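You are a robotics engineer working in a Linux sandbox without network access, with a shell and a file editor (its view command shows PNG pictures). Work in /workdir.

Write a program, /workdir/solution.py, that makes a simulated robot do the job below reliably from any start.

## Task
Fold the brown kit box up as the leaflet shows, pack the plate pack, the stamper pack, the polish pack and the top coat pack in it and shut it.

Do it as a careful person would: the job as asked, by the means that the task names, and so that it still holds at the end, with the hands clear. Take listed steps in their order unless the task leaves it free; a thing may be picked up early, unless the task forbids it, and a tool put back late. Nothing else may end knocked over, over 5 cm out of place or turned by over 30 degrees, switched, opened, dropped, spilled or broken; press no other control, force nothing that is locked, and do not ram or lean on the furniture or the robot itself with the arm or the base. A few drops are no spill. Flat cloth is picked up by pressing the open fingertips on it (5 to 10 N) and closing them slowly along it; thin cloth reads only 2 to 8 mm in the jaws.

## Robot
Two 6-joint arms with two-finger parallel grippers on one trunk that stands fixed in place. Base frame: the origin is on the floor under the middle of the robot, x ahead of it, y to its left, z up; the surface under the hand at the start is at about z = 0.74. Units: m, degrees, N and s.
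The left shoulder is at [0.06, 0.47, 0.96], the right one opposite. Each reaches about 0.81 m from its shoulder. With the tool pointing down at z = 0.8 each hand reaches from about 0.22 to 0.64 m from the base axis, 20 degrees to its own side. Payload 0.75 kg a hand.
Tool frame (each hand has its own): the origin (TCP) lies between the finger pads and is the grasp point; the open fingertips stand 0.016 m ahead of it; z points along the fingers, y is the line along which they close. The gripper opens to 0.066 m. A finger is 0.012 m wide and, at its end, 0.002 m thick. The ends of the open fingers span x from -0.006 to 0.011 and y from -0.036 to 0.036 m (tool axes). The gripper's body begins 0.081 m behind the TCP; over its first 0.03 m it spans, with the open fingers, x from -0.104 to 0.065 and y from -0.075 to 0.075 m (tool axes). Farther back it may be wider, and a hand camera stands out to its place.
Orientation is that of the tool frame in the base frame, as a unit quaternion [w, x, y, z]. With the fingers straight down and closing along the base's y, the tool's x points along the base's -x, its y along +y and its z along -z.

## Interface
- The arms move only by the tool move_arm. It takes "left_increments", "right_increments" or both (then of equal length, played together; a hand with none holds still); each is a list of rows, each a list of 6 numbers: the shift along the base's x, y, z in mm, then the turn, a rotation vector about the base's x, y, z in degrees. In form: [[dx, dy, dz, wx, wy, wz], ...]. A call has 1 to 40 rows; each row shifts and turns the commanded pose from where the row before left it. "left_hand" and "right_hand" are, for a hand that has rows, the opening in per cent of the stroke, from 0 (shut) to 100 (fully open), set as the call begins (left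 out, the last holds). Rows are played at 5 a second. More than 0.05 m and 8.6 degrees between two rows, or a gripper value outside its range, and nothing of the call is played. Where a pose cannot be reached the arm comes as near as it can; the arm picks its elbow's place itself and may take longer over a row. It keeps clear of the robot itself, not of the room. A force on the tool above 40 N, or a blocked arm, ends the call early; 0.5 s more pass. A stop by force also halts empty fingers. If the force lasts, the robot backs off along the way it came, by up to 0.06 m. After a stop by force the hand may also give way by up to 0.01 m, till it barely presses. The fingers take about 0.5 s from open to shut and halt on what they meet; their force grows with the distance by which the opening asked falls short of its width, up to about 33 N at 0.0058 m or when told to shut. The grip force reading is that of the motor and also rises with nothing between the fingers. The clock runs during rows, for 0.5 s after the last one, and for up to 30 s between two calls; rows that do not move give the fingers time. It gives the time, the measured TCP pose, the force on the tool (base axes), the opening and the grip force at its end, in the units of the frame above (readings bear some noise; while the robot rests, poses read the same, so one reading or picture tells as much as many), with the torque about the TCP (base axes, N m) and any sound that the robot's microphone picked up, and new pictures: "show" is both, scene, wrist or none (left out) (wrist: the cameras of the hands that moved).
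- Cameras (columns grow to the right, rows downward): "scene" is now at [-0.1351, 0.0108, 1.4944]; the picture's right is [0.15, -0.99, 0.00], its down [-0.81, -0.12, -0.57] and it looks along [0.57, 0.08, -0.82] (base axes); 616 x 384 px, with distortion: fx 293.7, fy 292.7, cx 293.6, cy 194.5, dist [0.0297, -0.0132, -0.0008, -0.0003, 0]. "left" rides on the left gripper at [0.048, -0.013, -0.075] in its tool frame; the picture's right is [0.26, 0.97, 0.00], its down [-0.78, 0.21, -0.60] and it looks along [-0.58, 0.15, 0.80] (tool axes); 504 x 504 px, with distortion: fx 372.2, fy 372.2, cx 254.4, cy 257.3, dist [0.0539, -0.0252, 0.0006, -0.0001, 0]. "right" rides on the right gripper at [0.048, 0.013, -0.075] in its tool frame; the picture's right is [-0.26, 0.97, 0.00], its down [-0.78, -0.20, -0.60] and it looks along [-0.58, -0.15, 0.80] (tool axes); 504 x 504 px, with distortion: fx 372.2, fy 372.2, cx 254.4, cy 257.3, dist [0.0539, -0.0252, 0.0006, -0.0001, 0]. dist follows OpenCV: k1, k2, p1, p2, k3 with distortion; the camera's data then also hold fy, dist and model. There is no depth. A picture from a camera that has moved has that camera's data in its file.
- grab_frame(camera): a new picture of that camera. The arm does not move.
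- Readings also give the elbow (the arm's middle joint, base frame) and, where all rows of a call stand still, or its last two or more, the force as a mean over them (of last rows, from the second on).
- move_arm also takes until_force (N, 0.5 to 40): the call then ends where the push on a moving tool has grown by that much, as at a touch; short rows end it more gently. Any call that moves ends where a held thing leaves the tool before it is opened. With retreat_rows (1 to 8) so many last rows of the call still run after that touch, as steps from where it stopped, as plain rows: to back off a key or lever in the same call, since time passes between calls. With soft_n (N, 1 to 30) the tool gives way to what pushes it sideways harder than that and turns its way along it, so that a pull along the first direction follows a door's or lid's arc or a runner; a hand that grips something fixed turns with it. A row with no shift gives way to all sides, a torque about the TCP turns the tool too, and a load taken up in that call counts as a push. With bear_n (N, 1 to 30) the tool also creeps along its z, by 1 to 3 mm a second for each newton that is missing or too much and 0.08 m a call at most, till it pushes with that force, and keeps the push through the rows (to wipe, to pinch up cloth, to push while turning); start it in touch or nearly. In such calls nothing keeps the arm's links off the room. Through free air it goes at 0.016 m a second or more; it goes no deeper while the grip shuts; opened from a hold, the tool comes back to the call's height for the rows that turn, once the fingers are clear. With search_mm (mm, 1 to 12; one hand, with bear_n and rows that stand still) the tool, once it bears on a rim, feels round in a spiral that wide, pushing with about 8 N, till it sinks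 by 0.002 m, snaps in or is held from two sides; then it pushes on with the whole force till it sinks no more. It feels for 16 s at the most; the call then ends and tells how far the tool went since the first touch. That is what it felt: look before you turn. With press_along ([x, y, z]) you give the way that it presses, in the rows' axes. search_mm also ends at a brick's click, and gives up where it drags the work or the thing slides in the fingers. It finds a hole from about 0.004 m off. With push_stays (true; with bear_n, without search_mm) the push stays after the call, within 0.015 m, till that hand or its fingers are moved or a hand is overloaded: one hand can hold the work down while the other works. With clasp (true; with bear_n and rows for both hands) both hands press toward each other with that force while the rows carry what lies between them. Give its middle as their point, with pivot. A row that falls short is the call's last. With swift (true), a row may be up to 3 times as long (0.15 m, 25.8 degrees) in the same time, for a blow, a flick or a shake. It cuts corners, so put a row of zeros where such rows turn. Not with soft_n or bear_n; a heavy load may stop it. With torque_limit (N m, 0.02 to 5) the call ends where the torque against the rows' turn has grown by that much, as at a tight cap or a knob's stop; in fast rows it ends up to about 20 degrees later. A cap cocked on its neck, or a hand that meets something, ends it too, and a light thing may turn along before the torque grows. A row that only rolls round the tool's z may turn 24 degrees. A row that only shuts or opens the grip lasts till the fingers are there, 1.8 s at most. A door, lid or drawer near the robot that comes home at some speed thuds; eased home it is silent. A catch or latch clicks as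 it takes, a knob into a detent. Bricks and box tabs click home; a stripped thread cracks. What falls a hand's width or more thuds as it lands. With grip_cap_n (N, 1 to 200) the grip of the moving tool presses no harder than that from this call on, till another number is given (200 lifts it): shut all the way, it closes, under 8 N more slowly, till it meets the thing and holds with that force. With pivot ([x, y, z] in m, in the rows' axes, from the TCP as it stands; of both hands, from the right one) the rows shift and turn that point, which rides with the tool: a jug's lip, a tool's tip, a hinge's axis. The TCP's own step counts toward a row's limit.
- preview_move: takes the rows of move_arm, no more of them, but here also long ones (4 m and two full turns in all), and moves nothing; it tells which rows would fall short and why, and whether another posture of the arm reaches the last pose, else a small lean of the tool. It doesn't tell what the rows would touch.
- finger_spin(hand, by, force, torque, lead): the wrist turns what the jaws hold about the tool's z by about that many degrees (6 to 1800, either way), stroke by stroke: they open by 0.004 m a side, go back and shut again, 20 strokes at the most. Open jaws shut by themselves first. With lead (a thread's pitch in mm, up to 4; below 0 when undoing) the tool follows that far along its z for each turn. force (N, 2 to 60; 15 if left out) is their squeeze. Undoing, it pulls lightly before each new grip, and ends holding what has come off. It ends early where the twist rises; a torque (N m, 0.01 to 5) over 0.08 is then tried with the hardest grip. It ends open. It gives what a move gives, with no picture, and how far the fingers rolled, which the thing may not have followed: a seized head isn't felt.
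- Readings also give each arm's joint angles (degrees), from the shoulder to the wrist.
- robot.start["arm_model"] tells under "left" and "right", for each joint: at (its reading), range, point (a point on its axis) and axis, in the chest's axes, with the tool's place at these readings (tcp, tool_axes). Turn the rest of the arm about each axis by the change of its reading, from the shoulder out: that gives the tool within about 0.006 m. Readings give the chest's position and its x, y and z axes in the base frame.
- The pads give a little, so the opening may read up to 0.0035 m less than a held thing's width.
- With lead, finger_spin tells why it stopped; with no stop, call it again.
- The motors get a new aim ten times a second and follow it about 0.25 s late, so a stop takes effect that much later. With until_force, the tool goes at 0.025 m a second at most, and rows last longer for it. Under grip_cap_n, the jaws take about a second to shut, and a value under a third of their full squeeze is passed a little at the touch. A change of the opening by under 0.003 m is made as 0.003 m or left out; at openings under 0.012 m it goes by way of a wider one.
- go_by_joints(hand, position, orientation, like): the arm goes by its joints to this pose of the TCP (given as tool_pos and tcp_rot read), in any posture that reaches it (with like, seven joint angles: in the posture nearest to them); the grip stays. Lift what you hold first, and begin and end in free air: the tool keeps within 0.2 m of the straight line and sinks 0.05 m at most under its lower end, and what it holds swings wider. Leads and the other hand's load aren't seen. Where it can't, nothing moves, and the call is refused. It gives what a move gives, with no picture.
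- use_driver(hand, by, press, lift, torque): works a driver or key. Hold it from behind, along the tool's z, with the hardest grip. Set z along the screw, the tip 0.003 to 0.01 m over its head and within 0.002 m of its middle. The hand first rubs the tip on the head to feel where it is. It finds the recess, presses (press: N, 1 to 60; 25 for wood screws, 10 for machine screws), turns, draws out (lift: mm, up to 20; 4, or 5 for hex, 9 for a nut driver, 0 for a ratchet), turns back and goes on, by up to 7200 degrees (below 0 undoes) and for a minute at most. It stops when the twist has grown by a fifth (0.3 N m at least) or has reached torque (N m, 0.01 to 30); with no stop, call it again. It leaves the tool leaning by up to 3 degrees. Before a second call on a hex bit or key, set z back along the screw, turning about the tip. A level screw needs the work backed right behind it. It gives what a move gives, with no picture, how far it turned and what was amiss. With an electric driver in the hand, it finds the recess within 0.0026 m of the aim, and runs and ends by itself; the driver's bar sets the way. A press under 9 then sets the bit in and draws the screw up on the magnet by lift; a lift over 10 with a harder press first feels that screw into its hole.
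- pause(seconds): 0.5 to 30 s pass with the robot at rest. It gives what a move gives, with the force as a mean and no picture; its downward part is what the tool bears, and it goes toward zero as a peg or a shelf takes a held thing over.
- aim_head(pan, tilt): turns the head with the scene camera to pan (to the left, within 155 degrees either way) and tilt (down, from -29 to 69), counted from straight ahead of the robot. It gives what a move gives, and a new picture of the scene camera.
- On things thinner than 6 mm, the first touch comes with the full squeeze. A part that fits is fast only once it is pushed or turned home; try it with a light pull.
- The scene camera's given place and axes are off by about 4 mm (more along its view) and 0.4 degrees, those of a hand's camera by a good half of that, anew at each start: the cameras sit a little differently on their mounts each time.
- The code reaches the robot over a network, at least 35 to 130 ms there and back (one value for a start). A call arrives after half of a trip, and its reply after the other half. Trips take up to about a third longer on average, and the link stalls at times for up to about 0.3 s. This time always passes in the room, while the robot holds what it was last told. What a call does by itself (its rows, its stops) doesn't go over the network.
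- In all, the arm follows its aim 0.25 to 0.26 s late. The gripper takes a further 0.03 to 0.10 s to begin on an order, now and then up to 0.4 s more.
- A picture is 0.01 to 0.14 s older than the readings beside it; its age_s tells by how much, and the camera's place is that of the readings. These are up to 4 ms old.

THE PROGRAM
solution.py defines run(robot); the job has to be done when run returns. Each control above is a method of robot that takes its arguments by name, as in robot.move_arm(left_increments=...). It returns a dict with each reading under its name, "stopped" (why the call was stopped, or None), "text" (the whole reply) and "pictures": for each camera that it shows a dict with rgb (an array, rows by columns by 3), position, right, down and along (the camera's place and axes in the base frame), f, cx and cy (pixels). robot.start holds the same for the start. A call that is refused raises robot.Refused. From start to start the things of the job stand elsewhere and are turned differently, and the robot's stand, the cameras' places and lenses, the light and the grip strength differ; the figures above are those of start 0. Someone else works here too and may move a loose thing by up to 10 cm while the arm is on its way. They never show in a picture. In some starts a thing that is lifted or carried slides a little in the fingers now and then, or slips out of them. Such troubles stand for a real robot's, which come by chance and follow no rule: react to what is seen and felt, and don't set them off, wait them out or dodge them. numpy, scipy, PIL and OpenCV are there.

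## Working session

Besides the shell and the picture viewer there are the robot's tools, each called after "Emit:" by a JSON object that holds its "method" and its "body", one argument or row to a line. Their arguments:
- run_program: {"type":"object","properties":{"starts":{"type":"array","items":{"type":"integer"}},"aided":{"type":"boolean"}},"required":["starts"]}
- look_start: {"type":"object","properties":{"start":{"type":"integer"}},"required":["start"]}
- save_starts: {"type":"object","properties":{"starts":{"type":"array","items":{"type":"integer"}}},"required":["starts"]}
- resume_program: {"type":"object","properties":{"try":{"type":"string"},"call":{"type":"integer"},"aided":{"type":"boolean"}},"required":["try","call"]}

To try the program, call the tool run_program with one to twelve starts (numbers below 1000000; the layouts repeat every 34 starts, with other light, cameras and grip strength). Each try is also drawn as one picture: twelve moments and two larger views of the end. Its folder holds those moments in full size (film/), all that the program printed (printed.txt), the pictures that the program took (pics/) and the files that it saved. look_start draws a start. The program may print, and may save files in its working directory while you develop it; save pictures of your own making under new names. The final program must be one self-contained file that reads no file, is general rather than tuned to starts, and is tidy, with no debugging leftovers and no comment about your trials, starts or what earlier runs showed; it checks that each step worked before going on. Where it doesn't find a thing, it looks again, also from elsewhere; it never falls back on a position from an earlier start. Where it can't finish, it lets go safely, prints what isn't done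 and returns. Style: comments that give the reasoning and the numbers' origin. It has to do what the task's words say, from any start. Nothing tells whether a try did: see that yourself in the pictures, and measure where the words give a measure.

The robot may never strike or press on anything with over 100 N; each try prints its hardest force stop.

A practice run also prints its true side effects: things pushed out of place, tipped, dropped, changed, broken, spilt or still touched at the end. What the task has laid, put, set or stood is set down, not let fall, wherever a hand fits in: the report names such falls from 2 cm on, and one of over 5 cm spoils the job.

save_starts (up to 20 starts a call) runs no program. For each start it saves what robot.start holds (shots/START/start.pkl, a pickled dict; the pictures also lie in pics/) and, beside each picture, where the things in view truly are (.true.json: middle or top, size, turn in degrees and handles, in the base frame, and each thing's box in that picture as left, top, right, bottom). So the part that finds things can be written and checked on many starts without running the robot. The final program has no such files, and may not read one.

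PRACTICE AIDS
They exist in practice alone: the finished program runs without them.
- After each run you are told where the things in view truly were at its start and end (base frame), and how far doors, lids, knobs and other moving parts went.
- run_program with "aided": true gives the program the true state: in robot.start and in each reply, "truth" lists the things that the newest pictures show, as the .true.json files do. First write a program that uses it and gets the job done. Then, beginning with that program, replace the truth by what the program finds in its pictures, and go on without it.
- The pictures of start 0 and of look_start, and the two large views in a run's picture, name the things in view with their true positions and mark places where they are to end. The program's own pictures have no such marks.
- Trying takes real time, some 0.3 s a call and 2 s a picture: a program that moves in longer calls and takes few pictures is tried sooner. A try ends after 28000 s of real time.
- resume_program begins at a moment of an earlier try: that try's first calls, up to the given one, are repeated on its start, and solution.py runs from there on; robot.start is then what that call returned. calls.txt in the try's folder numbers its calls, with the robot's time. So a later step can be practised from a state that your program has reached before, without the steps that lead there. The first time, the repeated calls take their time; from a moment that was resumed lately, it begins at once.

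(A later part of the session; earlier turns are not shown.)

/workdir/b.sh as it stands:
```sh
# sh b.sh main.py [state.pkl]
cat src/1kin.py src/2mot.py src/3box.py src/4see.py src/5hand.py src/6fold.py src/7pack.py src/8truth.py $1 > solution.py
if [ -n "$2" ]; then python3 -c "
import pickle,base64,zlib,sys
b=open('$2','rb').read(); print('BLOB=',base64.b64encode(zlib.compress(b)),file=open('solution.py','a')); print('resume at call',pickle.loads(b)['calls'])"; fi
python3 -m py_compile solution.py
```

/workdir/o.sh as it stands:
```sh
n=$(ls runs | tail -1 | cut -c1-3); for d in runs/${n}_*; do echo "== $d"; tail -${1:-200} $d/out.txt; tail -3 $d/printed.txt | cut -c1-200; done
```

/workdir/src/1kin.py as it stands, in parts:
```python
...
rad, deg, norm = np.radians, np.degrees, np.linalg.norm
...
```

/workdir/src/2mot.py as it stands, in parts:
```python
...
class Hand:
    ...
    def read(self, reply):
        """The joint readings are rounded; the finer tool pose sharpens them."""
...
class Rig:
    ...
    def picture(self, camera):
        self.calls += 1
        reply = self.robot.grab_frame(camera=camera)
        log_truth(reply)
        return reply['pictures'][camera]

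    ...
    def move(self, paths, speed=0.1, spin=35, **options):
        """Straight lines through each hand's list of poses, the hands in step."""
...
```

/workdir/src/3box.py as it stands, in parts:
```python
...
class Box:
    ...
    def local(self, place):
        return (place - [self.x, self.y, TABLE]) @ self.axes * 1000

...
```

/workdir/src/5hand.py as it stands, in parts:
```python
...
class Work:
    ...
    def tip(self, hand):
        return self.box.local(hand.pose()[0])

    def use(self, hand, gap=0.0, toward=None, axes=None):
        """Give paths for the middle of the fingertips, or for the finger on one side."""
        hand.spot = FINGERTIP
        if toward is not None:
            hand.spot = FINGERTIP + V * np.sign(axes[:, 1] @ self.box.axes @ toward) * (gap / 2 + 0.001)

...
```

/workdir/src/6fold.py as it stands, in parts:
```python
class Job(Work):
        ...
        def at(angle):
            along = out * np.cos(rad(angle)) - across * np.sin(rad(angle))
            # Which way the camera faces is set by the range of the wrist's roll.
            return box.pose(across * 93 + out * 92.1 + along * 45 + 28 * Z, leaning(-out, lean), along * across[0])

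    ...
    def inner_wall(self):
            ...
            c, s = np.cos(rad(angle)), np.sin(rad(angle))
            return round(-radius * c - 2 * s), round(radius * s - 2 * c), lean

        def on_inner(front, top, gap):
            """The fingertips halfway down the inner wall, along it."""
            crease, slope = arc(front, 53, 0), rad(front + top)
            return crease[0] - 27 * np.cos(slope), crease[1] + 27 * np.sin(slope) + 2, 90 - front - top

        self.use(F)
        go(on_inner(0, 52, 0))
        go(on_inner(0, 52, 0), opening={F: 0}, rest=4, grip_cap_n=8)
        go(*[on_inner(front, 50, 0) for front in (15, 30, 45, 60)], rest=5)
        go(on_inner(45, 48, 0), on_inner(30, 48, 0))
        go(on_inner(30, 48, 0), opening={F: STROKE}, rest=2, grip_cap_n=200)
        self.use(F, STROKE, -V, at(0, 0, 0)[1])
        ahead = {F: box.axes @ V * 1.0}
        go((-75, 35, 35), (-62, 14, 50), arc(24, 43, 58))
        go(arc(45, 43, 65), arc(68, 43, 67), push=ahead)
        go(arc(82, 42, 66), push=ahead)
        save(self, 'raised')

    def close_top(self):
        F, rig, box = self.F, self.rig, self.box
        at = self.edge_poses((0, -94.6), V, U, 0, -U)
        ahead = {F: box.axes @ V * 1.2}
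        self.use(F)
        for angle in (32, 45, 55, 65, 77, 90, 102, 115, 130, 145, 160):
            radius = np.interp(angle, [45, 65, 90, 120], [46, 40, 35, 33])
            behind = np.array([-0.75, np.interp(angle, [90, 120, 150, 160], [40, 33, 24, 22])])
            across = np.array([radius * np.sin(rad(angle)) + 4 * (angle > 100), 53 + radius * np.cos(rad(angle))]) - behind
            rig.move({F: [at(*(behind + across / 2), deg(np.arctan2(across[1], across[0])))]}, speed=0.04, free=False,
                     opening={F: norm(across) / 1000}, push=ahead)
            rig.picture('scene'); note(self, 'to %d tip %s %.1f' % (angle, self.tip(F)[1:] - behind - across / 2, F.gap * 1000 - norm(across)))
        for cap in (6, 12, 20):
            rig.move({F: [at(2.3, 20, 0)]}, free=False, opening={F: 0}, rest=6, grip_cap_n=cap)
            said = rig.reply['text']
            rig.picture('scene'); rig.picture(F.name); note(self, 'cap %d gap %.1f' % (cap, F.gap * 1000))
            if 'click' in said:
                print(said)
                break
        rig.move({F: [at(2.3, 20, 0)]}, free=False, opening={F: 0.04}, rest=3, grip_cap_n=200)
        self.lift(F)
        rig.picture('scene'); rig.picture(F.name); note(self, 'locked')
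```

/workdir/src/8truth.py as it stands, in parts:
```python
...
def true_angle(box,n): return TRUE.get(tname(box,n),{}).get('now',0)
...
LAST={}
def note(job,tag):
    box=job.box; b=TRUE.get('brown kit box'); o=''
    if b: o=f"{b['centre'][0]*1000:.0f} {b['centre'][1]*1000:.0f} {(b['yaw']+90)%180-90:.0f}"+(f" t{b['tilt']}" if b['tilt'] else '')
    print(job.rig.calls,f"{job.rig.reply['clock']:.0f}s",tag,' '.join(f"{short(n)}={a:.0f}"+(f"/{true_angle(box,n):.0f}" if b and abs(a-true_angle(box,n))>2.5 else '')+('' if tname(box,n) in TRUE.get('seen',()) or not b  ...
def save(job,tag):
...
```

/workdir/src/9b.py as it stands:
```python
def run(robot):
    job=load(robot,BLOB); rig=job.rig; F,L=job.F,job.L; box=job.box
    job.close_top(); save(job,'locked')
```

Emit:
{"method": "resume_program", "body": {
  "try": "runs/047_start16",
  "call": 304,
  "aided": true
}}

```text
start 16: the program crashed; ended at 462 s after 19 calls; force stops 1, the hardest at 40 N; side effects: kit box is still touched; kit box roll is still touched; kit box inner is still touched; picture: runs/048_start16/film.png
truly, at the start (base frame, m): brown kit box middle [0.387, 0.099, 0.741], turned 175.0 degrees; plate pack middle [0.609, -0.363, 0.749], turned -63.0 degrees; brown kit box inside top [0.387, 0.098, 0.742], turned 175.0 degrees; stamper pack middle [0.349, -0.435, 0.753], turned 3.0 degrees; polish pack middle [0.396, 0.381, 0.753], turned 74.0 degrees; top coat pack middle [0.642, 0.427, 0.753], turned -33.0 degrees; brown kit box lid middle [0.366, -0.138, 0.741], turned to 0.0 degrees (shut 90.0, open 0.0); brown kit box left lid wing middle [0.474, -0.151, 0.741], turned to 0.0 degrees (shut 90.0, open 0.0); brown kit box lid flap middle [0.356, -0.25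, 0.741], turned to 0.0 degrees (shut 90.0, open 0.0); brown kit box right lid wing middle [0.258, -0.132, 0.741], turned to 0.0 degrees (shut 90.0, open 0.0); brown kit box back wall middle [0.376, -0.021, 0.741], turned to -0.0 degrees (shut 90.0, open 0.0); brown kit box front wall middle [0.398, 0.219, 0.741], turned to -0.0 degrees (shut 90.0, open 0.0); brown kit box wall top middle [0.4, 0.248, 0.741], turned to -0.0 degrees (shut 90.0, open 0.0); brown kit box left back ear middle [0.493, -0.031, 0.741], turned to 0.0 degrees (shut 90.0, open 0.0); brown kit box right front ear middle [0.282, 0.23, 0.741], turned to -0.0 degrees (shut 90.0, open 0.0); brown kit box inner wall middle [0.403, 0.275, 0.741], turned to -0.0 degrees (shut 90.0, open 0.0)
truly, at the end (base frame, m): brown kit box middle [0.405, 0.1, 0.741], turned 179.0 degrees; plate pack middle [0.609, -0.363, 0.749], turned -63.0 degrees; brown kit box inside top [0.405, 0.099, 0.742], turned 179.0 degrees; stamper pack middle [0.349, -0.435, 0.753], turned 3.0 degrees; polish pack middle [0.396, 0.381, 0.753], turned 74.0 degrees; top coat pack middle [0.642, 0.427, 0.753], turned -33.0 degrees; brown kit box wall top middle [0.406, 0.191, 0.795], turned to 43.3 degrees (shut 90.0, open 0.0); brown kit box inner wall middle [0.405, 0.164, 0.795], turned to 48.6 degrees (shut 90.0, open 0.0); brown kit box back wall middle [0.404, -0.02, 0.741], turned to 0.2 degrees (shut 90.0, open 0.0); brown kit box front wall middle [0.406, 0.194, 0.767], turned to 91.8 degrees (shut 90.0, open 0.0); brown kit box left front ear middle [0.471, 0.183, 0.769], turned to 107.4 degrees (shut 90.0, open 0.0); brown kit box right front ear middle [0.34, 0.183, 0.769], turned to 109.5 degrees (shut 90.0, open 0.0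); brown kit box right back ear middle [0.31, -0.019, 0.767], turned to -0.4 degrees (shut 90.0, open 0.0); brown kit box left side middle [0.498, 0.099, 0.767], turned to 84.9 degrees (shut 90.0, open 0.0); brown kit box right side middle [0.311, 0.101, 0.767], turned to 84.9 degrees (shut 90.0, open 0.0); brown kit box lid middle [0.402, -0.137, 0.741], turned to -0.2 degrees (shut 90.0, open 0.0)
truly, parts that move: brown kit box lid turns from 90 (shut) to 0 (open) degrees: 0 at the start, -0.3 to 0 on the way, -0.2 at the end; brown kit box left lid wing turns from 90 (shut) to 0 (open) degrees: 0 at the start, 0 to 0 on the way, 0 at the end; brown kit box lid flap turns from 90 (shut) to 0 (open) degrees: 0 at the start, 0 to 0 on the way, 0 at the end; brown kit box right lid wing turns from 90 (shut) to 0 (open) degrees: 0 at the start, 0 to 0 on the way, 0 at the end; brown kit box back wall turns from 90 (shut) to 0 (open) degrees: -0 at the start, -0 to 1.4 on the way, 0.2 at the end; brown kit box front wall turns from 90 (shut) to 0 (open) degrees: -0 at the start, -0 to 92.9 on the way, 91.8 at the end; brown kit box wall top turns from 90 (shut) to 0 (open) degrees: -0 at the start, -0.1 to 66.6 on the way, 43.3 at the end; brown kit box left back ear turns from 90 (shut) to 0 (open) degrees: 0 at the start, 0 to 0 on the way, 0 at the end
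Traceback (most recent call last):
  File "solution.py", line 1045, in run
    job.close_top(); save(job,'locked')
    ~~~~~~~~~~~~~^^
  File "solution.py", line 979, in close_top
    rig.move({F: [at(*(behind + across / 2), deg(np.arctan2(across[1], across[0])))]}, speed=0.04, free=False,
    ~~~~~~~~^^^^^^^^^^^^^^^^^^^^^^^^^^^^^^^^^^^^^^^^^^^^^^^^^^^^^^^^^^^^^^^^^^^^^^^^^^^^^^^^^^^^^^^^^^^^^^^^^^
  File "solution.py", line 247, in move
    self.play(tracks, **options)
    ~~~~~~~~~^^^^^^^^^^^^^^^^^^^
  File "solution.py", line 228, in play
    raise Stuck('the arm fell short: %s' % (reply['stopped'] or 'out of reach'))
<run_path>.Stuck: the arm fell short: stopped in row 2 (left hand): the force on the tool passed its limit at 40 N (the readings are from after the stop); the commanded pose is now the measured one
```

```bash
cd /workdir && sh o.sh
```

```text
== runs/048_start16
306 451s to 32 tip [-93.    1.5] 0.4 front=0/89 top=0/37 inner=0/5 fs=87/82 ffe=88/92 ns=84 nfe=88/92 | 417 102 -1 / 404 101 0
308 452s to 45 tip [-92.1   2.4] -1.0 front=0/91 ffe=88/95 nfe=88/95
310 454s to 55 tip [-91.3   3.7] 0.3 top=0/43 inner=0/7
312 455s to 65 tip [-90.8   3.9] -0.2 top=0/50 ffe=88/101 nfe=88/101
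314 456s to 77 tip [-90.    4.2] 0.2 top=0/59 inner=0/10 ffe=88/104 nfe=88/105
316 458s to 90 tip [-89.9   6.7] 0.2 front=0/93 inner=0/17 ffe=88/111 nfe=88/112
318 459s to 102 tip [-91.5  11.3] -1.4 top=0/50 inner=0/33
320 460s to 115 tip [-89.1  16.7] -0.6 top=0/43 inner=0/44 | 417 102 -1 / 405 100 -1
322 461s to 130 tip [-86.4  22.3] 2.8 top=0/33 inner=0/58 ffe=88/109 nfe=88/110
  File "solution.py", line 228, in play
    raise Stuck('the arm fell short: %s' % (reply['stopped'] or 'out of reach'))
<run_path>.Stuck: the arm fell short: stopped in row 2 (left hand): the force on the tool passed its limit at 40 N (the readings are from after the stop); the commanded pose is now the measured one
```

```bash
cd /workdir && python3 - <<'E'
s=open('src/6fold.py').read()
a=s.index("        ahead = {F: box.axes @ V * 1.2}"); b=s.index("        for cap in")
s=s[:a]+'''        self.use(F)

        def step(angle, force):
            radius = np.interp(angle, [45, 65, 90, 120], [46, 40, 35, 33])
            behind = np.array([-0.75, np.interp(angle, [90, 120, 150, 160], [40, 33, 24, 22])])
            across = np.array([radius * np.sin(rad(angle)) + 4 * (angle > 100), 53 + radius * np.cos(rad(angle))]) - behind
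            pose = at(*(behind + across / 2), deg(np.arctan2(across[1], across[0])))
            rig.move({F: [pose]}, speed=0.04, free=False, opening={F: norm(across) / 1000}, push={F: box.axes @ V * force})
            off = self.tip(F) - box.local(pose[0])
            rig.picture('scene'); note(self, 'to %d f%.1f off %s %.1f' % (angle, force, off[1:], F.gap * 1000 - norm(across)))
            return off[1]

        step(32, 0.8)
        stop = step(32, 1.6) - 1.8
        force = 0.9
        for angle, ease in ((32, 0), (45, 0.1), (55, 0.4), (65, 0.3), (77, 0), (90, 0), (102, 0), (115, 0), (130, 0), (145, 0), (160, 0)):
            force -= ease
            for _ in range(3):
                miss = step(angle, force) - stop
                force = np.clip(force - miss / 4, -2, 3)
                if abs(miss) < 0.8 or angle > 110:
                    break
'''+s[b:]
open('src/6fold.py','w').write(s)
s=open('src/8truth.py').read()
s=s.replace("abs(true_angle(box,n)-LAST.get(n,(0,0))[1]))>1.5","abs(true_angle(box,n)-LAST.get(n,(0,0))[1]))>(.7 if n=='front' else 1.5)").replace("abs(a-true_angle(box,n))>2.5","abs(a-true_angle(box,n))>.5")
open('src/8truth.py','w').write(s)
E
sh b.sh src/9b.py runs/047_start16/raised.pkl
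```

```text
resume at call 304
```

Emit:
{"method": "resume_program", "body": {
  "try": "runs/047_start16",
  "call": 304,
  "aided": true
}}

```text
start 16: the program ran to its end; ended at 488 s after 61 calls; force stops 0; side effects: kit box is still touched; picture: runs/049_start16/film.png
truly, at the start (base frame, m): brown kit box middle [0.387, 0.099, 0.741], turned 175.0 degrees; plate pack middle [0.609, -0.363, 0.749], turned -63.0 degrees; brown kit box inside top [0.387, 0.098, 0.742], turned 175.0 degrees; stamper pack middle [0.349, -0.435, 0.753], turned 3.0 degrees; polish pack middle [0.396, 0.381, 0.753], turned 74.0 degrees; top coat pack middle [0.642, 0.427, 0.753], turned -33.0 degrees; brown kit box lid middle [0.366, -0.138, 0.741], turned to 0.0 degrees (shut 90.0, open 0.0); brown kit box left lid wing middle [0.474, -0.151, 0.741], turned to 0.0 degrees (shut 90.0, open 0.0); brown kit box lid flap middle [0.356, -0.25, 0.741], turned to 0.0 degrees (shut 90.0, open 0.0); brown kit box right lid wing middle [0.258, -0.132, 0.741], turned to 0.0 degrees (shut 90.0, open 0.0); brown kit box back wall middle [0.376, -0.021, 0.741], turned to -0.0 degrees (shut 90.0, open 0.0); brown kit box front wall middle [0.398, 0.219, 0.741], turned to -0.0 degrees (shut 90.0, open 0.0); brown kit box wall top middle [0.4, 0.248, 0.741], turned to -0.0 degrees (shut 90.0, open 0.0); brown kit box left back ear middle [0.493, -0.031, 0.741], turned to 0.0 degrees (shut 90.0, open 0.0); brown kit box right front ear middle [0.282, 0.23, 0.741], turned to -0.0 degrees (shut 90.0, open 0.0); brown kit box inner wall middle [0.403, 0.275, 0.741], turned to -0.0 degrees (shut 90.0, open 0.0)
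truly, at the end (base frame, m): brown kit box middle [0.404, 0.101, 0.741], turned 180.0 degrees; plate pack middle [0.609, -0.363, 0.749], turned -63.0 degrees; brown kit box inside top [0.404, 0.099, 0.742], turned 180.0 degrees; stamper pack middle [0.349, -0.435, 0.753], turned 3.0 degrees; polish pack middle [0.396, 0.381, 0.753], turned 74.0 degrees; top coat pack middle [0.642, 0.427, 0.753], turned -33.0 degrees; brown kit box back wall middle [0.404, -0.02, 0.741], turned to 0.2 degrees (shut 90.0, open 0.0); brown kit box inner wall middle [0.405, 0.205, 0.801], turned to 36.4 degrees (shut 90.0, open 0.0); brown kit box right back ear middle [0.31, -0.019, 0.767], turned to -0.4 degrees (shut 90.0, open 0.0); brown kit box wall top middle [0.405, 0.227, 0.784], turned to 57.7 degrees (shut 90.0, open 0.0); brown kit box left side middle [0.498, 0.1, 0.767], turned to 84.8 degrees (shut 90.0, open 0.0); brown kit box right side middle [0.311, 0.101, 0.767], turned to 84.6 degrees (shut 90.0, open 0.0); brown kit box front wall middle [0.405, 0.212, 0.761], turned to 51.2 degrees (shut 90.0, open 0.0); brown kit box left front ear middle [0.469, 0.193, 0.769], turned to 88.9 degrees (shut 90.0, open 0.0); brown kit box right front ear middle [0.341, 0.194, 0.769], turned to 88.8 degrees (shut 90.0, open 0.0); brown kit box lid middle [0.403, -0.137, 0.741], turned to -0.3 degrees (shut 90.0, open 0.0)
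truly, parts that move: brown kit box lid turns from 90 (shut) to 0 (open) degrees: 0 at the start, -0.3 to 0 on the way, -0.3 at the end; brown kit box left lid wing turns from 90 (shut) to 0 (open) degrees: 0 at the start, 0 to 0.1 on the way, 0.1 at the end; brown kit box lid flap turns from 90 (shut) to 0 (open) degrees: 0 at the start, 0 to 0 on the way, 0 at the end; brown kit box right lid wing turns from 90 (shut) to 0 (open) degrees: 0 at the start, 0 to 0.1 on the way, 0.1 at the end; brown kit box back wall turns from 90 (shut) to 0 (open) degrees: -0 at the start, -0 to 0.2 on the way, 0.2 at the end; brown kit box front wall turns from 90 (shut) to 0 (open) degrees: -0 at the start, -0 to 91.1 on the way, 51.2 at the end; brown kit box wall top turns from 90 (shut) to 0 (open) degrees: -0 at the start, -0 to 100.9 on the way, 57.7 at the end; brown kit box left back ear turns from 90 (shut) to 0 (open) degrees: 0 at the start, 0 to 0 on the way, 0 at the end
```

```bash
cd /workdir && sh o.sh
```

```text
== runs/049_start16
306 451s to 32 f0.8 off [0.1 0.3] 0.4 front=0/87 top=0/37 inner=0/5 fs=87/82 ffe=88/90? ns=84/83 nfe=88/89 | 417 102 -1 / 404 101 0
308 452s to 32 f1.6 off [3.  2.2] 0.4 front=0/91 nfe=88/96
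310 453s to 32 f0.9 off [3.2 2.4] 0.4 
312 454s to 32 f0.4 off [3.1 2.6] 0.4 
314 455s to 32 f-0.1 off [2.2 2.8] 0.4 front=0/90 nfe=88/93
316 457s to 45 f-0.4 off [-2.   1.6] -1.2 front=0/85 top=0/43 nfe=88/90
318 458s to 45 f0.4 off [-0.6  1.7] -1.2 front=0/87
320 459s to 45 f0.8 off [0.6 1.9] -1.0 front=0/88 top=0/39
322 460s to 55 f0.5 off [2.1 3.6] 0.3 front=0/90 top=0/44 inner=0/7 nfe=88/94
324 461s to 55 f0.3 off [2.  3.7] 0.3 
326 462s to 55 f0.1 off [2.2 4.1] 0.3 
328 463s to 65 f-0.4 off [-0.2  4.4] -0.1 front=0/89 top=0/48 inner=0/12
330 464s to 65 f-0.1 off [0.4 3.9] -0.3 
332 466s to 65 f0.1 off [0.8 4.2] -0.3 front=0/90 inner=0/10
334 467s to 77 f0.2 off [2.1 5. ] 0.4 top=0/58 fs=87/84
336 468s to 77 f-0.0 off [2.4 5.9] 0.2 
338 469s to 77 f-0.3 off [2.5 6.2] 0.2 
340 470s to 90 f-0.6 off [1.  3.6] 0.5 front=0/88 top=0/72 inner=0/16 fs=87 ns=84/86
342 471s to 102 f-0.6 off [0.7 4. ] -0.7 front=0/89 top=0/82 fs=87/89 ns=84/89
344 472s to 115 f-0.4 off [0.9 3.3] 0.2 front=0/88 top=0/95 fs=87/91 ns=84/91
346 474s to 130 f-0.4 off [1.2 3.6] -0.4 front=0/89 top=0/100 inner=0/27
348 475s to 145 f-0.4 off [1.  2.9] -0.5 top=0/98 inner=0/49
350 476s to 160 f-0.3 off [2.9 4.4] -1.5 front=0/90 top=0/101 inner=0/61
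353 478s cap 6 gap 13.9 inner=0/62
356 480s cap 12 gap 13.3 front=0/89 top=0/99 inner=0/64
359 482s cap 20 gap 13.0 inner=0/66
364 487s locked front=0/51 top=0/58 inner=0/36 fs=87/85 ns=84/85 nfe=88/89
365 488s SAVE locked 
```

```bash
cd /workdir; ls src; wc -l src/*; cat b.sh o.sh
```

```text
1kin.py
2mot.py
3box.py
4see.py
5hand.py
6fold.py
7pack.py
8truth.py
9a.py
9b.py
9c.py
9d.py
e1.py
e2.py
e3.py
e4.py
e5.py
kin0.py
mot0.py
old8truth.py
vis0.py
   89 src/1kin.py
  176 src/2mot.py
   78 src/3box.py
  275 src/4see.py
  223 src/5hand.py
  163 src/6fold.py
    0 src/7pack.py
   51 src/8truth.py
   10 src/9a.py
    3 src/9b.py
   32 src/9c.py
   38 src/9d.py
   43 src/e1.py
   46 src/e2.py
   52 src/e3.py
   53 src/e4.py
   21 src/e5.py
   32 src/kin0.py
   85 src/mot0.py
   82 src/old8truth.py
   67 src/vis0.py
 1619 total
# sh b.sh main.py [state.pkl]
cat src/1kin.py src/2mot.py src/3box.py src/4see.py src/5hand.py src/6fold.py src/7pack.py src/8truth.py $1 > solution.py
if [ -n "$2" ]; then python3 -c "
import pickle,base64,zlib,sys
b=open('$2','rb').read(); print('BLOB=',base64.b64encode(zlib.compress(b)),file=open('solution.py','a')); print('resume at call',pickle.loads(b)['calls'])"; fi
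python3 -m py_compile solution.py
n=$(ls runs | tail -1 | cut -c1-3); for d in runs/${n}_*; do echo "== $d"; tail -${1:-200} $d/out.txt; tail -3 $d/printed.txt | cut -c1-200; done
```

```bash
cd /workdir; cat src/1kin.py src/2mot.py src/3box.py
```

```text
import copy

import cv2
import numpy as np
from scipy.linalg import block_diag
from scipy.ndimage import map_coordinates
from scipy.spatial import ConvexHull
from scipy.spatial.transform import Rotation

rad, deg, norm = np.radians, np.degrees, np.linalg.norm
U, V, Z = np.eye(3)
TABLE = 0.74
SIDE = {'left': 1.0, 'right': -1.0}


def turn(vector):
    return Rotation.from_rotvec(vector).as_matrix()


def turn_between(start, end):
    return Rotation.from_matrix(end @ start.T).as_rotvec()


def unit(vector):
    return np.asarray(vector, float) / norm(vector)


def frame(along, camera_side):
    """Tool axes with the fingers along one direction and the camera toward another."""
    z = unit(along)
    x = unit(camera_side - z * (camera_side @ z))
    return np.c_[x, np.cross(z, x), z]


# ---------------------------------------------------------------- arm geometry
# Link lengths and joint ranges are those of robot.start['arm_model'].
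UPPER_ARM = np.array([0.05955, 0, 0.3])
FOREARM, WRIST_TO_TCP = 0.3, 0.1998
LINK_TO_TOOL = turn(V * np.pi / 2)
# The joints' ranges less a margin, which also keeps off the stretched elbow
# and the straight wrist, where the robot's own solver would leave our path.
LOWEST, HIGHEST = rad([-170, -100, 24, -170, 10, -172]), rad([170, 68, 175, 170, 124, 172])


def shoulder(side):
    return np.array([0.06, 0.47 * side, 0.96])


def chain(side, q):
    """TCP place and axes, and each joint's place and axis."""
    waist = turn(Z * -side * q[0])
    upper = waist @ turn(V * q[1])
    fore = upper @ turn(V * (q[2] - np.pi / 2))
    rolled = fore @ turn(U * -side * q[3])
    bent = rolled @ turn(V * q[4])
    top = shoulder(side)
    elbow = top + upper @ UPPER_ARM
    wrist = elbow + fore[:, 0] * FOREARM
    axes = [-side * Z, waist[:, 1], waist[:, 1], -side * fore[:, 0], rolled[:, 1], -side * bent[:, 0]]
    return (wrist + bent[:, 0] * WRIST_TO_TCP, bent @ turn(U * -side * q[5]) @ LINK_TO_TOOL,
            np.array([top, top, elbow, wrist, wrist, wrist]), np.array(axes))


def forward(side, q):
    return chain(side, q)[:2]


def jacobian(side, q, spot=np.zeros(3)):
    """Turn (rows 0-2) and shift (rows 3-5) of a spot on the tool for each joint."""
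    place, axes, points, lines = chain(side, q)
    return np.vstack([lines.T, np.cross(lines, place + axes @ spot - points).T])


def inverse(side, place, axes):
    """Joint angles with the elbow up and the wrist bent down; None if out of reach."""
    to_wrist = place - axes[:, 2] * WRIST_TO_TCP - shoulder(side)
    span, upper = norm(to_wrist), norm(UPPER_ARM)
    if not 0.1 < span < upper + FOREARM:
        return None
    crank = np.arctan2(UPPER_ARM[0], UPPER_ARM[2])
    heading = np.arctan2(to_wrist[1], to_wrist[0])
    lean = (np.arctan2(norm(to_wrist[:2]), to_wrist[2]) - crank
            - np.arccos((upper ** 2 + span ** 2 - FOREARM ** 2) / (2 * upper * span)))
    bend = np.pi + crank - np.arccos((upper ** 2 + FOREARM ** 2 - span ** 2) / (2 * upper * FOREARM))
    rest = (turn(Z * heading) @ turn(V * (lean + bend - np.pi / 2))).T @ axes @ LINK_TO_TOOL.T
    return np.array([-side * heading, lean, bend, -side * np.arctan2(rest[1, 0], -rest[2, 0]),
                     np.arccos(np.clip(rest[0, 0], -1, 1)), -side * np.arctan2(rest[0, 1], rest[0, 2])])


# ---------------------------------------------------------------- motion
# The joints are springs (N m/rad, from torque readings against deflection)
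# with a dead band of friction, and they hang below their command.
STIFFNESS = np.array([43, 265, 227, 10.4, 37.1, 10.4])
DEAD_BAND = rad([0.22, 0.72, 0.48, 0, 0, 0])
STROKE = 0.066
FINGERTIP = np.array([0.0025, 0, 0.016])
ROW_TIME, ROW_SHIFT, ROW_TURN, ROWS_A_CALL = 0.2, 0.048, rad(8.4), 40


class Stuck(Exception):
    """The job cannot go on."""


class Hand:
    """One arm. Its joints truly stand at their readings plus `offset`."""

    def __init__(self, name, reply):
        self.name, self.side = name, SIDE[name]
        self.offset = np.zeros(6)
        self.shift = np.zeros(3)        # of the arm's base
        self.mount = np.zeros(3)        # of its camera, in tool axes
        self.sag = np.zeros(6)          # what the joints hang by beyond `hanging`
        self.heading = np.zeros(6)      # which side of its dead band each joint is on
        self.push, self.give = np.zeros(3), np.zeros(6)
        self.spot = FINGERTIP           # the point of the tool that paths are given for
        self.read(reply)
        self.goal = self.q.copy()
        self.order = self.q - self.hanging(self.q)
        # At the start the command stands a centimetre above the tool, straight down.
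        self.command = (np.array(reply[name + '_tool_pos']) + 0.01 * Z, frame(-Z, -U))

    def read(self, reply):
        """The joint readings are rounded; the finer tool pose sharpens them."""
        rounded = rad(np.delete(reply[self.name + '_joint angles'], 2))
        axes = Rotation.from_quat(np.roll(reply[self.name + '_tcp_rot'], -1)).as_matrix()
        place, seen = forward(self.side, rounded)
        noise = np.repeat([0.002, 0.0001], 3)
        error = np.r_[turn_between(seen, axes), reply[self.name + '_tool_pos'] - place] / noise
        slope = jacobian(self.side, rounded) / noise[:, None]
        self.q = rounded + np.linalg.solve(slope.T @ slope + np.eye(6) / 0.0006 ** 2, slope.T @ error)
        self.gap = reply[self.name + '_finger_gap']

    def hanging(self, q):
        """The shoulder gives by 2.4 degrees for each metre that the wrist stands out, the elbow by 0.3."""
        reach = norm((chain(self.side, q)[2][3] - shoulder(self.side))[:2])
        return self.sag + rad([0, 2.4 * reach, 0.3, 0, 0, 0])

    def restart(self):
        """After a call that fell short, the robot's command stands where the arm is."""
        self.goal, self.push = self.q.copy(), np.zeros(3)
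        self.order = self.q - self.hanging(self.q)
        self.command = forward(self.side, self.order)

    def pose(self, q=None):
        place, axes = forward(self.side, (self.q if q is None else q) + self.offset)
        return place + self.shift + axes @ self.spot, axes

    def joints_for(self, place, axes):
        q = inverse(self.side, place - self.shift - axes @ self.spot, axes)
        if q is None or np.any(q - self.offset < LOWEST) or np.any(q - self.offset > HIGHEST):
            return None
        return q - self.offset

    def give_way(self):
        """Let the wrist stay as it is bent, so that across the fingers the spot exerts just the push."""
        self.give = (self.q - self.goal) * [0, 0, 0, 1, 1, 0]

    def command_for(self, q, push):
        """The pose to order so that the joints come to q and the spot exerts `push`."""
        self.heading = np.clip(self.heading + (q - self.goal) / rad(0.08), -1, 1)
        self.goal = q
        load = jacobian(self.side, q + self.offset, self.spot)[3:].T @ push / STIFFNESS
        self.order = q + DEAD_BAND * self.heading - self.hanging(q) + load + self.give
        return forward(self.side, self.order)


def rows_between(start, end, shift, angle):
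    return max(1, int(np.ceil(max(norm(end[0] - start[0]) / shift, norm(turn_between(start[1], end[1])) / angle))))


def between(start, end, share):
    return start[0] + (end[0] - start[0]) * share, turn(turn_between(start[1], end[1]) * share) @ start[1]


class Rig:
    """Both arms, moved along paths of true poses."""

    def __init__(self, robot):
        self.robot = robot
        self.hands = {name: Hand(name, robot.start) for name in SIDE}
        self.calls = 0

    def take(self, reply):
        self.calls += 1
        self.reply = reply
        for hand in self.hands.values():
            hand.read(reply)
        log_reply(self, reply)
        return reply

    def picture(self, camera):
        self.calls += 1
        reply = self.robot.grab_frame(camera=camera)
        log_truth(reply)
        return reply['pictures'][camera]

    def wait(self, seconds):
        while seconds > 0:
            self.take(self.robot.pause(seconds=float(np.clip(seconds, 0.5, 30))))
            seconds -= 30

    def play(self, tracks, push=None, opening=None, rest=1, free=True, ramp=3, **options):
        """Play one list of joint angles for each hand, all of one length."""
        rows = {hand: [] for hand in tracks}
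        before = {hand: (hand.goal, hand.push) for hand in tracks}
        for hand in tracks:
            hand.push = np.array((push or {}).get(hand, np.zeros(3)), float)
            hand.give = hand.give * hand.push.any()
        count = len(next(iter(tracks.values())))
        for i in range(count):
            share = min(1, (i + 1) / min(count, ramp))
            aims = {hand: hand.command_for(track[i], before[hand][1] * (1 - share) + hand.push * share)
                    for hand, track in tracks.items()}
            parts = max(rows_between(hand.command, aim, ROW_SHIFT, ROW_TURN) for hand, aim in aims.items())
            for hand, aim in aims.items():
                row = np.r_[(aim[0] - hand.command[0]) * 1000, deg(turn_between(hand.command[1], aim[1]))]
                rows[hand] += [list(row / parts)] * parts
                hand.command = aim
        for hand, gap in (opening or {}).items():
            options[hand.name + '_hand'] = float(np.clip(100 * gap / STROKE, 0, 100))
        rows = {hand.name + '_increments': part + [[0.0] * 6] * rest for hand, part in rows.items()}
        for first in range(0, len(next(iter(rows.values()))), ROWS_A_CALL):
            reply = self.take(self.robot.move_arm(
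                **{key: part[first:first + ROWS_A_CALL] for key, part in rows.items()}, **options))
            if reply['stopped'] or 'out of reach' in reply['text']:
                for hand in tracks:
                    hand.restart()
                raise Stuck('the arm fell short: %s' % (reply['stopped'] or 'out of reach'))
        if free:
            for hand in tracks:
                moved = np.ptp([before[hand][0], *tracks[hand]], axis=0) > DEAD_BAND * 0.7
                hand.sag = hand.sag + 0.6 * moved * (hand.q - hand.goal)

    def move(self, paths, speed=0.1, spin=35, **options):
        """Straight lines through each hand's list of poses, the hands in step."""
        last = {hand: hand.pose(hand.goal) for hand in paths}
        tracks = {hand: [] for hand in paths}
        for i in range(max(map(len, paths.values()))):
            aims = {hand: path[min(i, len(path) - 1)] for hand, path in paths.items()}
            count = max(rows_between(last[hand], aim, speed * ROW_TIME, rad(spin) * ROW_TIME)
                        for hand, aim in aims.items())
            for hand, aim in aims.items():
                tracks[hand] += [hand.joints_for(*between(last[hand], aim, (k + 1) / count)) for k in range(count)]
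                if any(q is None for q in tracks[hand]):
                    raise Stuck('the %s hand cannot reach %s' % (hand.name, aim[0].round(3)))
            last = aims
        self.play(tracks, **options)

    def swing(self, aims, **options):
        """Through free air by the joints, which cannot run into a joint's stop."""
        ends = {hand: hand.joints_for(*aim) for hand, aim in aims.items()}
        for hand, end in ends.items():
            if end is None:
                raise Stuck('the %s hand cannot reach %s' % (hand.name, aims[hand][0].round(3)))
        count = max(max(rows_between(hand.pose(hand.goal), aims[hand], 0.035, rad(7)),
                        int(np.abs(end - hand.goal).max() / rad(7.5))) for hand, end in ends.items())
        self.play({hand: np.linspace(hand.goal, end, count + 1)[1:] for hand, end in ends.items()}, **options)

    def settle(self, hand, pose, within=0.002, **options):
        """Go to a pose in free air. The joints' friction lets a miss be mended only by coming again."""
        self.move({hand: [pose]}, **options)
        for _ in range(2):
            if norm(hand.pose()[0] - pose[0]) > within:
                self.move({hand: [(pose[0] + 0.008 * Z, pose[1]), pose]}, speed=0.03)

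# ---------------------------------------------------------------- the box
# The box's own frame, in mm: u toward the side that is far from the robot, v toward
# the lid, z up, from the middle of the base. It is mirrored with the layout, so
# one set of moves serves whichever way the lid points.
CARD = 1.5


def both_halves(half):
    return half + [(-u, v) for u, v in reversed(half)]


# name: (parent, a point on the crease, direction from the crease out, outline when flat)
PANELS = {
    'base': (None, (0, 0), U, both_halves([(91, -94.6), (91, 94.6)])),
    'front': ('base', (0, -94.6), -V, both_halves([(93, -94.6), (93, -146.7)])),
    'top': ('front', (0, -146.7), -V, both_halves([(89.3, -146.7), (89.3, -151.4)])),
    'inner': ('top', (0, -151.4), -V, both_halves([(89.3, -151.4), (86.3, -201)])),
    'back': ('base', (0, 94.6), V, both_halves([(91, 94.6), (91, 146.7)])),
    'lid': ('back', (0, 146.7), V, both_halves([(87.5, 146.7), (87.5, 328.7)])),
    'flap': ('lid', (0, 328.7), V, both_halves([(85, 328.7), (72, 373)])),
}
for _end, _sign in (('far', 1), ('near', -1)):
    for _name, _parent, _crease, _out, _outline in (
            ('side', 'base', (91, 0), U, [(91, -92.1), (143.2, -92.1), (143.2, 92.1), (91, 92.1)]),
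            ('front ear', _end + ' side', (117, -92.1), -V,
             [(93.5, -92.1), (93.5, -151), (132, -151), (141.7, -131), (141.7, -92.1)]),
            ('back ear', _end + ' side', (117, 92.1), V,
             [(93.5, 92.1), (93.5, 148), (132, 148), (141.7, 129), (141.7, 92.1)]),
            ('wing', 'lid', (87.5, 240), U,
             [(87.5, 151.5), (103, 157), (117, 173), (130, 200), (130, 308), (87.5, 325.4)])):
        PANELS[_end + ' ' + _name] = (_parent, (_sign * _crease[0], _crease[1]), _out * [_sign, 1, 1],
                                      [(_sign * u, v) for u, v in _outline])


def fold(out, angle):
    """The turn that lifts the direction `out` toward z by an angle in degrees."""
    return (np.eye(3) + np.sin(rad(angle)) * (np.outer(Z, out) - np.outer(out, Z))
            + (np.cos(rad(angle)) - 1) * (np.outer(out, out) + np.outer(Z, Z)))


class Box:
    def __init__(self, x, y, yaw, mirror):
        """yaw turns the robot's x into u; mirror is +1 with the lid to the left."""
        self.x, self.y, self.yaw, self.mirror = x, y, yaw, mirror
        self.angle = {name: 0.0 for name in PANELS if name != 'base'}

    @property
    def axes(self):
        return turn(Z * self.yaw) * [1, self.mirror, 1]

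    def world(self, point):
        return np.asarray(point) / 1000 @ self.axes.T + [self.x, self.y, TABLE]

    def local(self, place):
        return (place - [self.x, self.y, TABLE]) @ self.axes * 1000

    def pose(self, point, along, camera_side):
        return self.world(point), frame(self.axes @ along, self.axes @ camera_side)

    def placing(self, name, angles=None):
        """Matrix and shift that carry a panel from its flat place to where it is now."""
        parent, crease, out, _ = PANELS[name]
        if parent is None:
            return np.eye(3), np.zeros(3)
        matrix, shift = self.placing(parent, angles)
        own = fold(out, (angles or {}).get(name, self.angle[name]))
        crease = np.r_[crease, CARD / 2]
        return matrix @ own, shift + matrix @ (crease - own @ crease)

    def on(self, name, flat, angles=None):
        matrix, shift = self.placing(name, angles)
        return np.asarray(flat) @ matrix.T + shift


def hangs_on(name, other):
    return name == other or (name is not None and hangs_on(PANELS[name][0], other))
```

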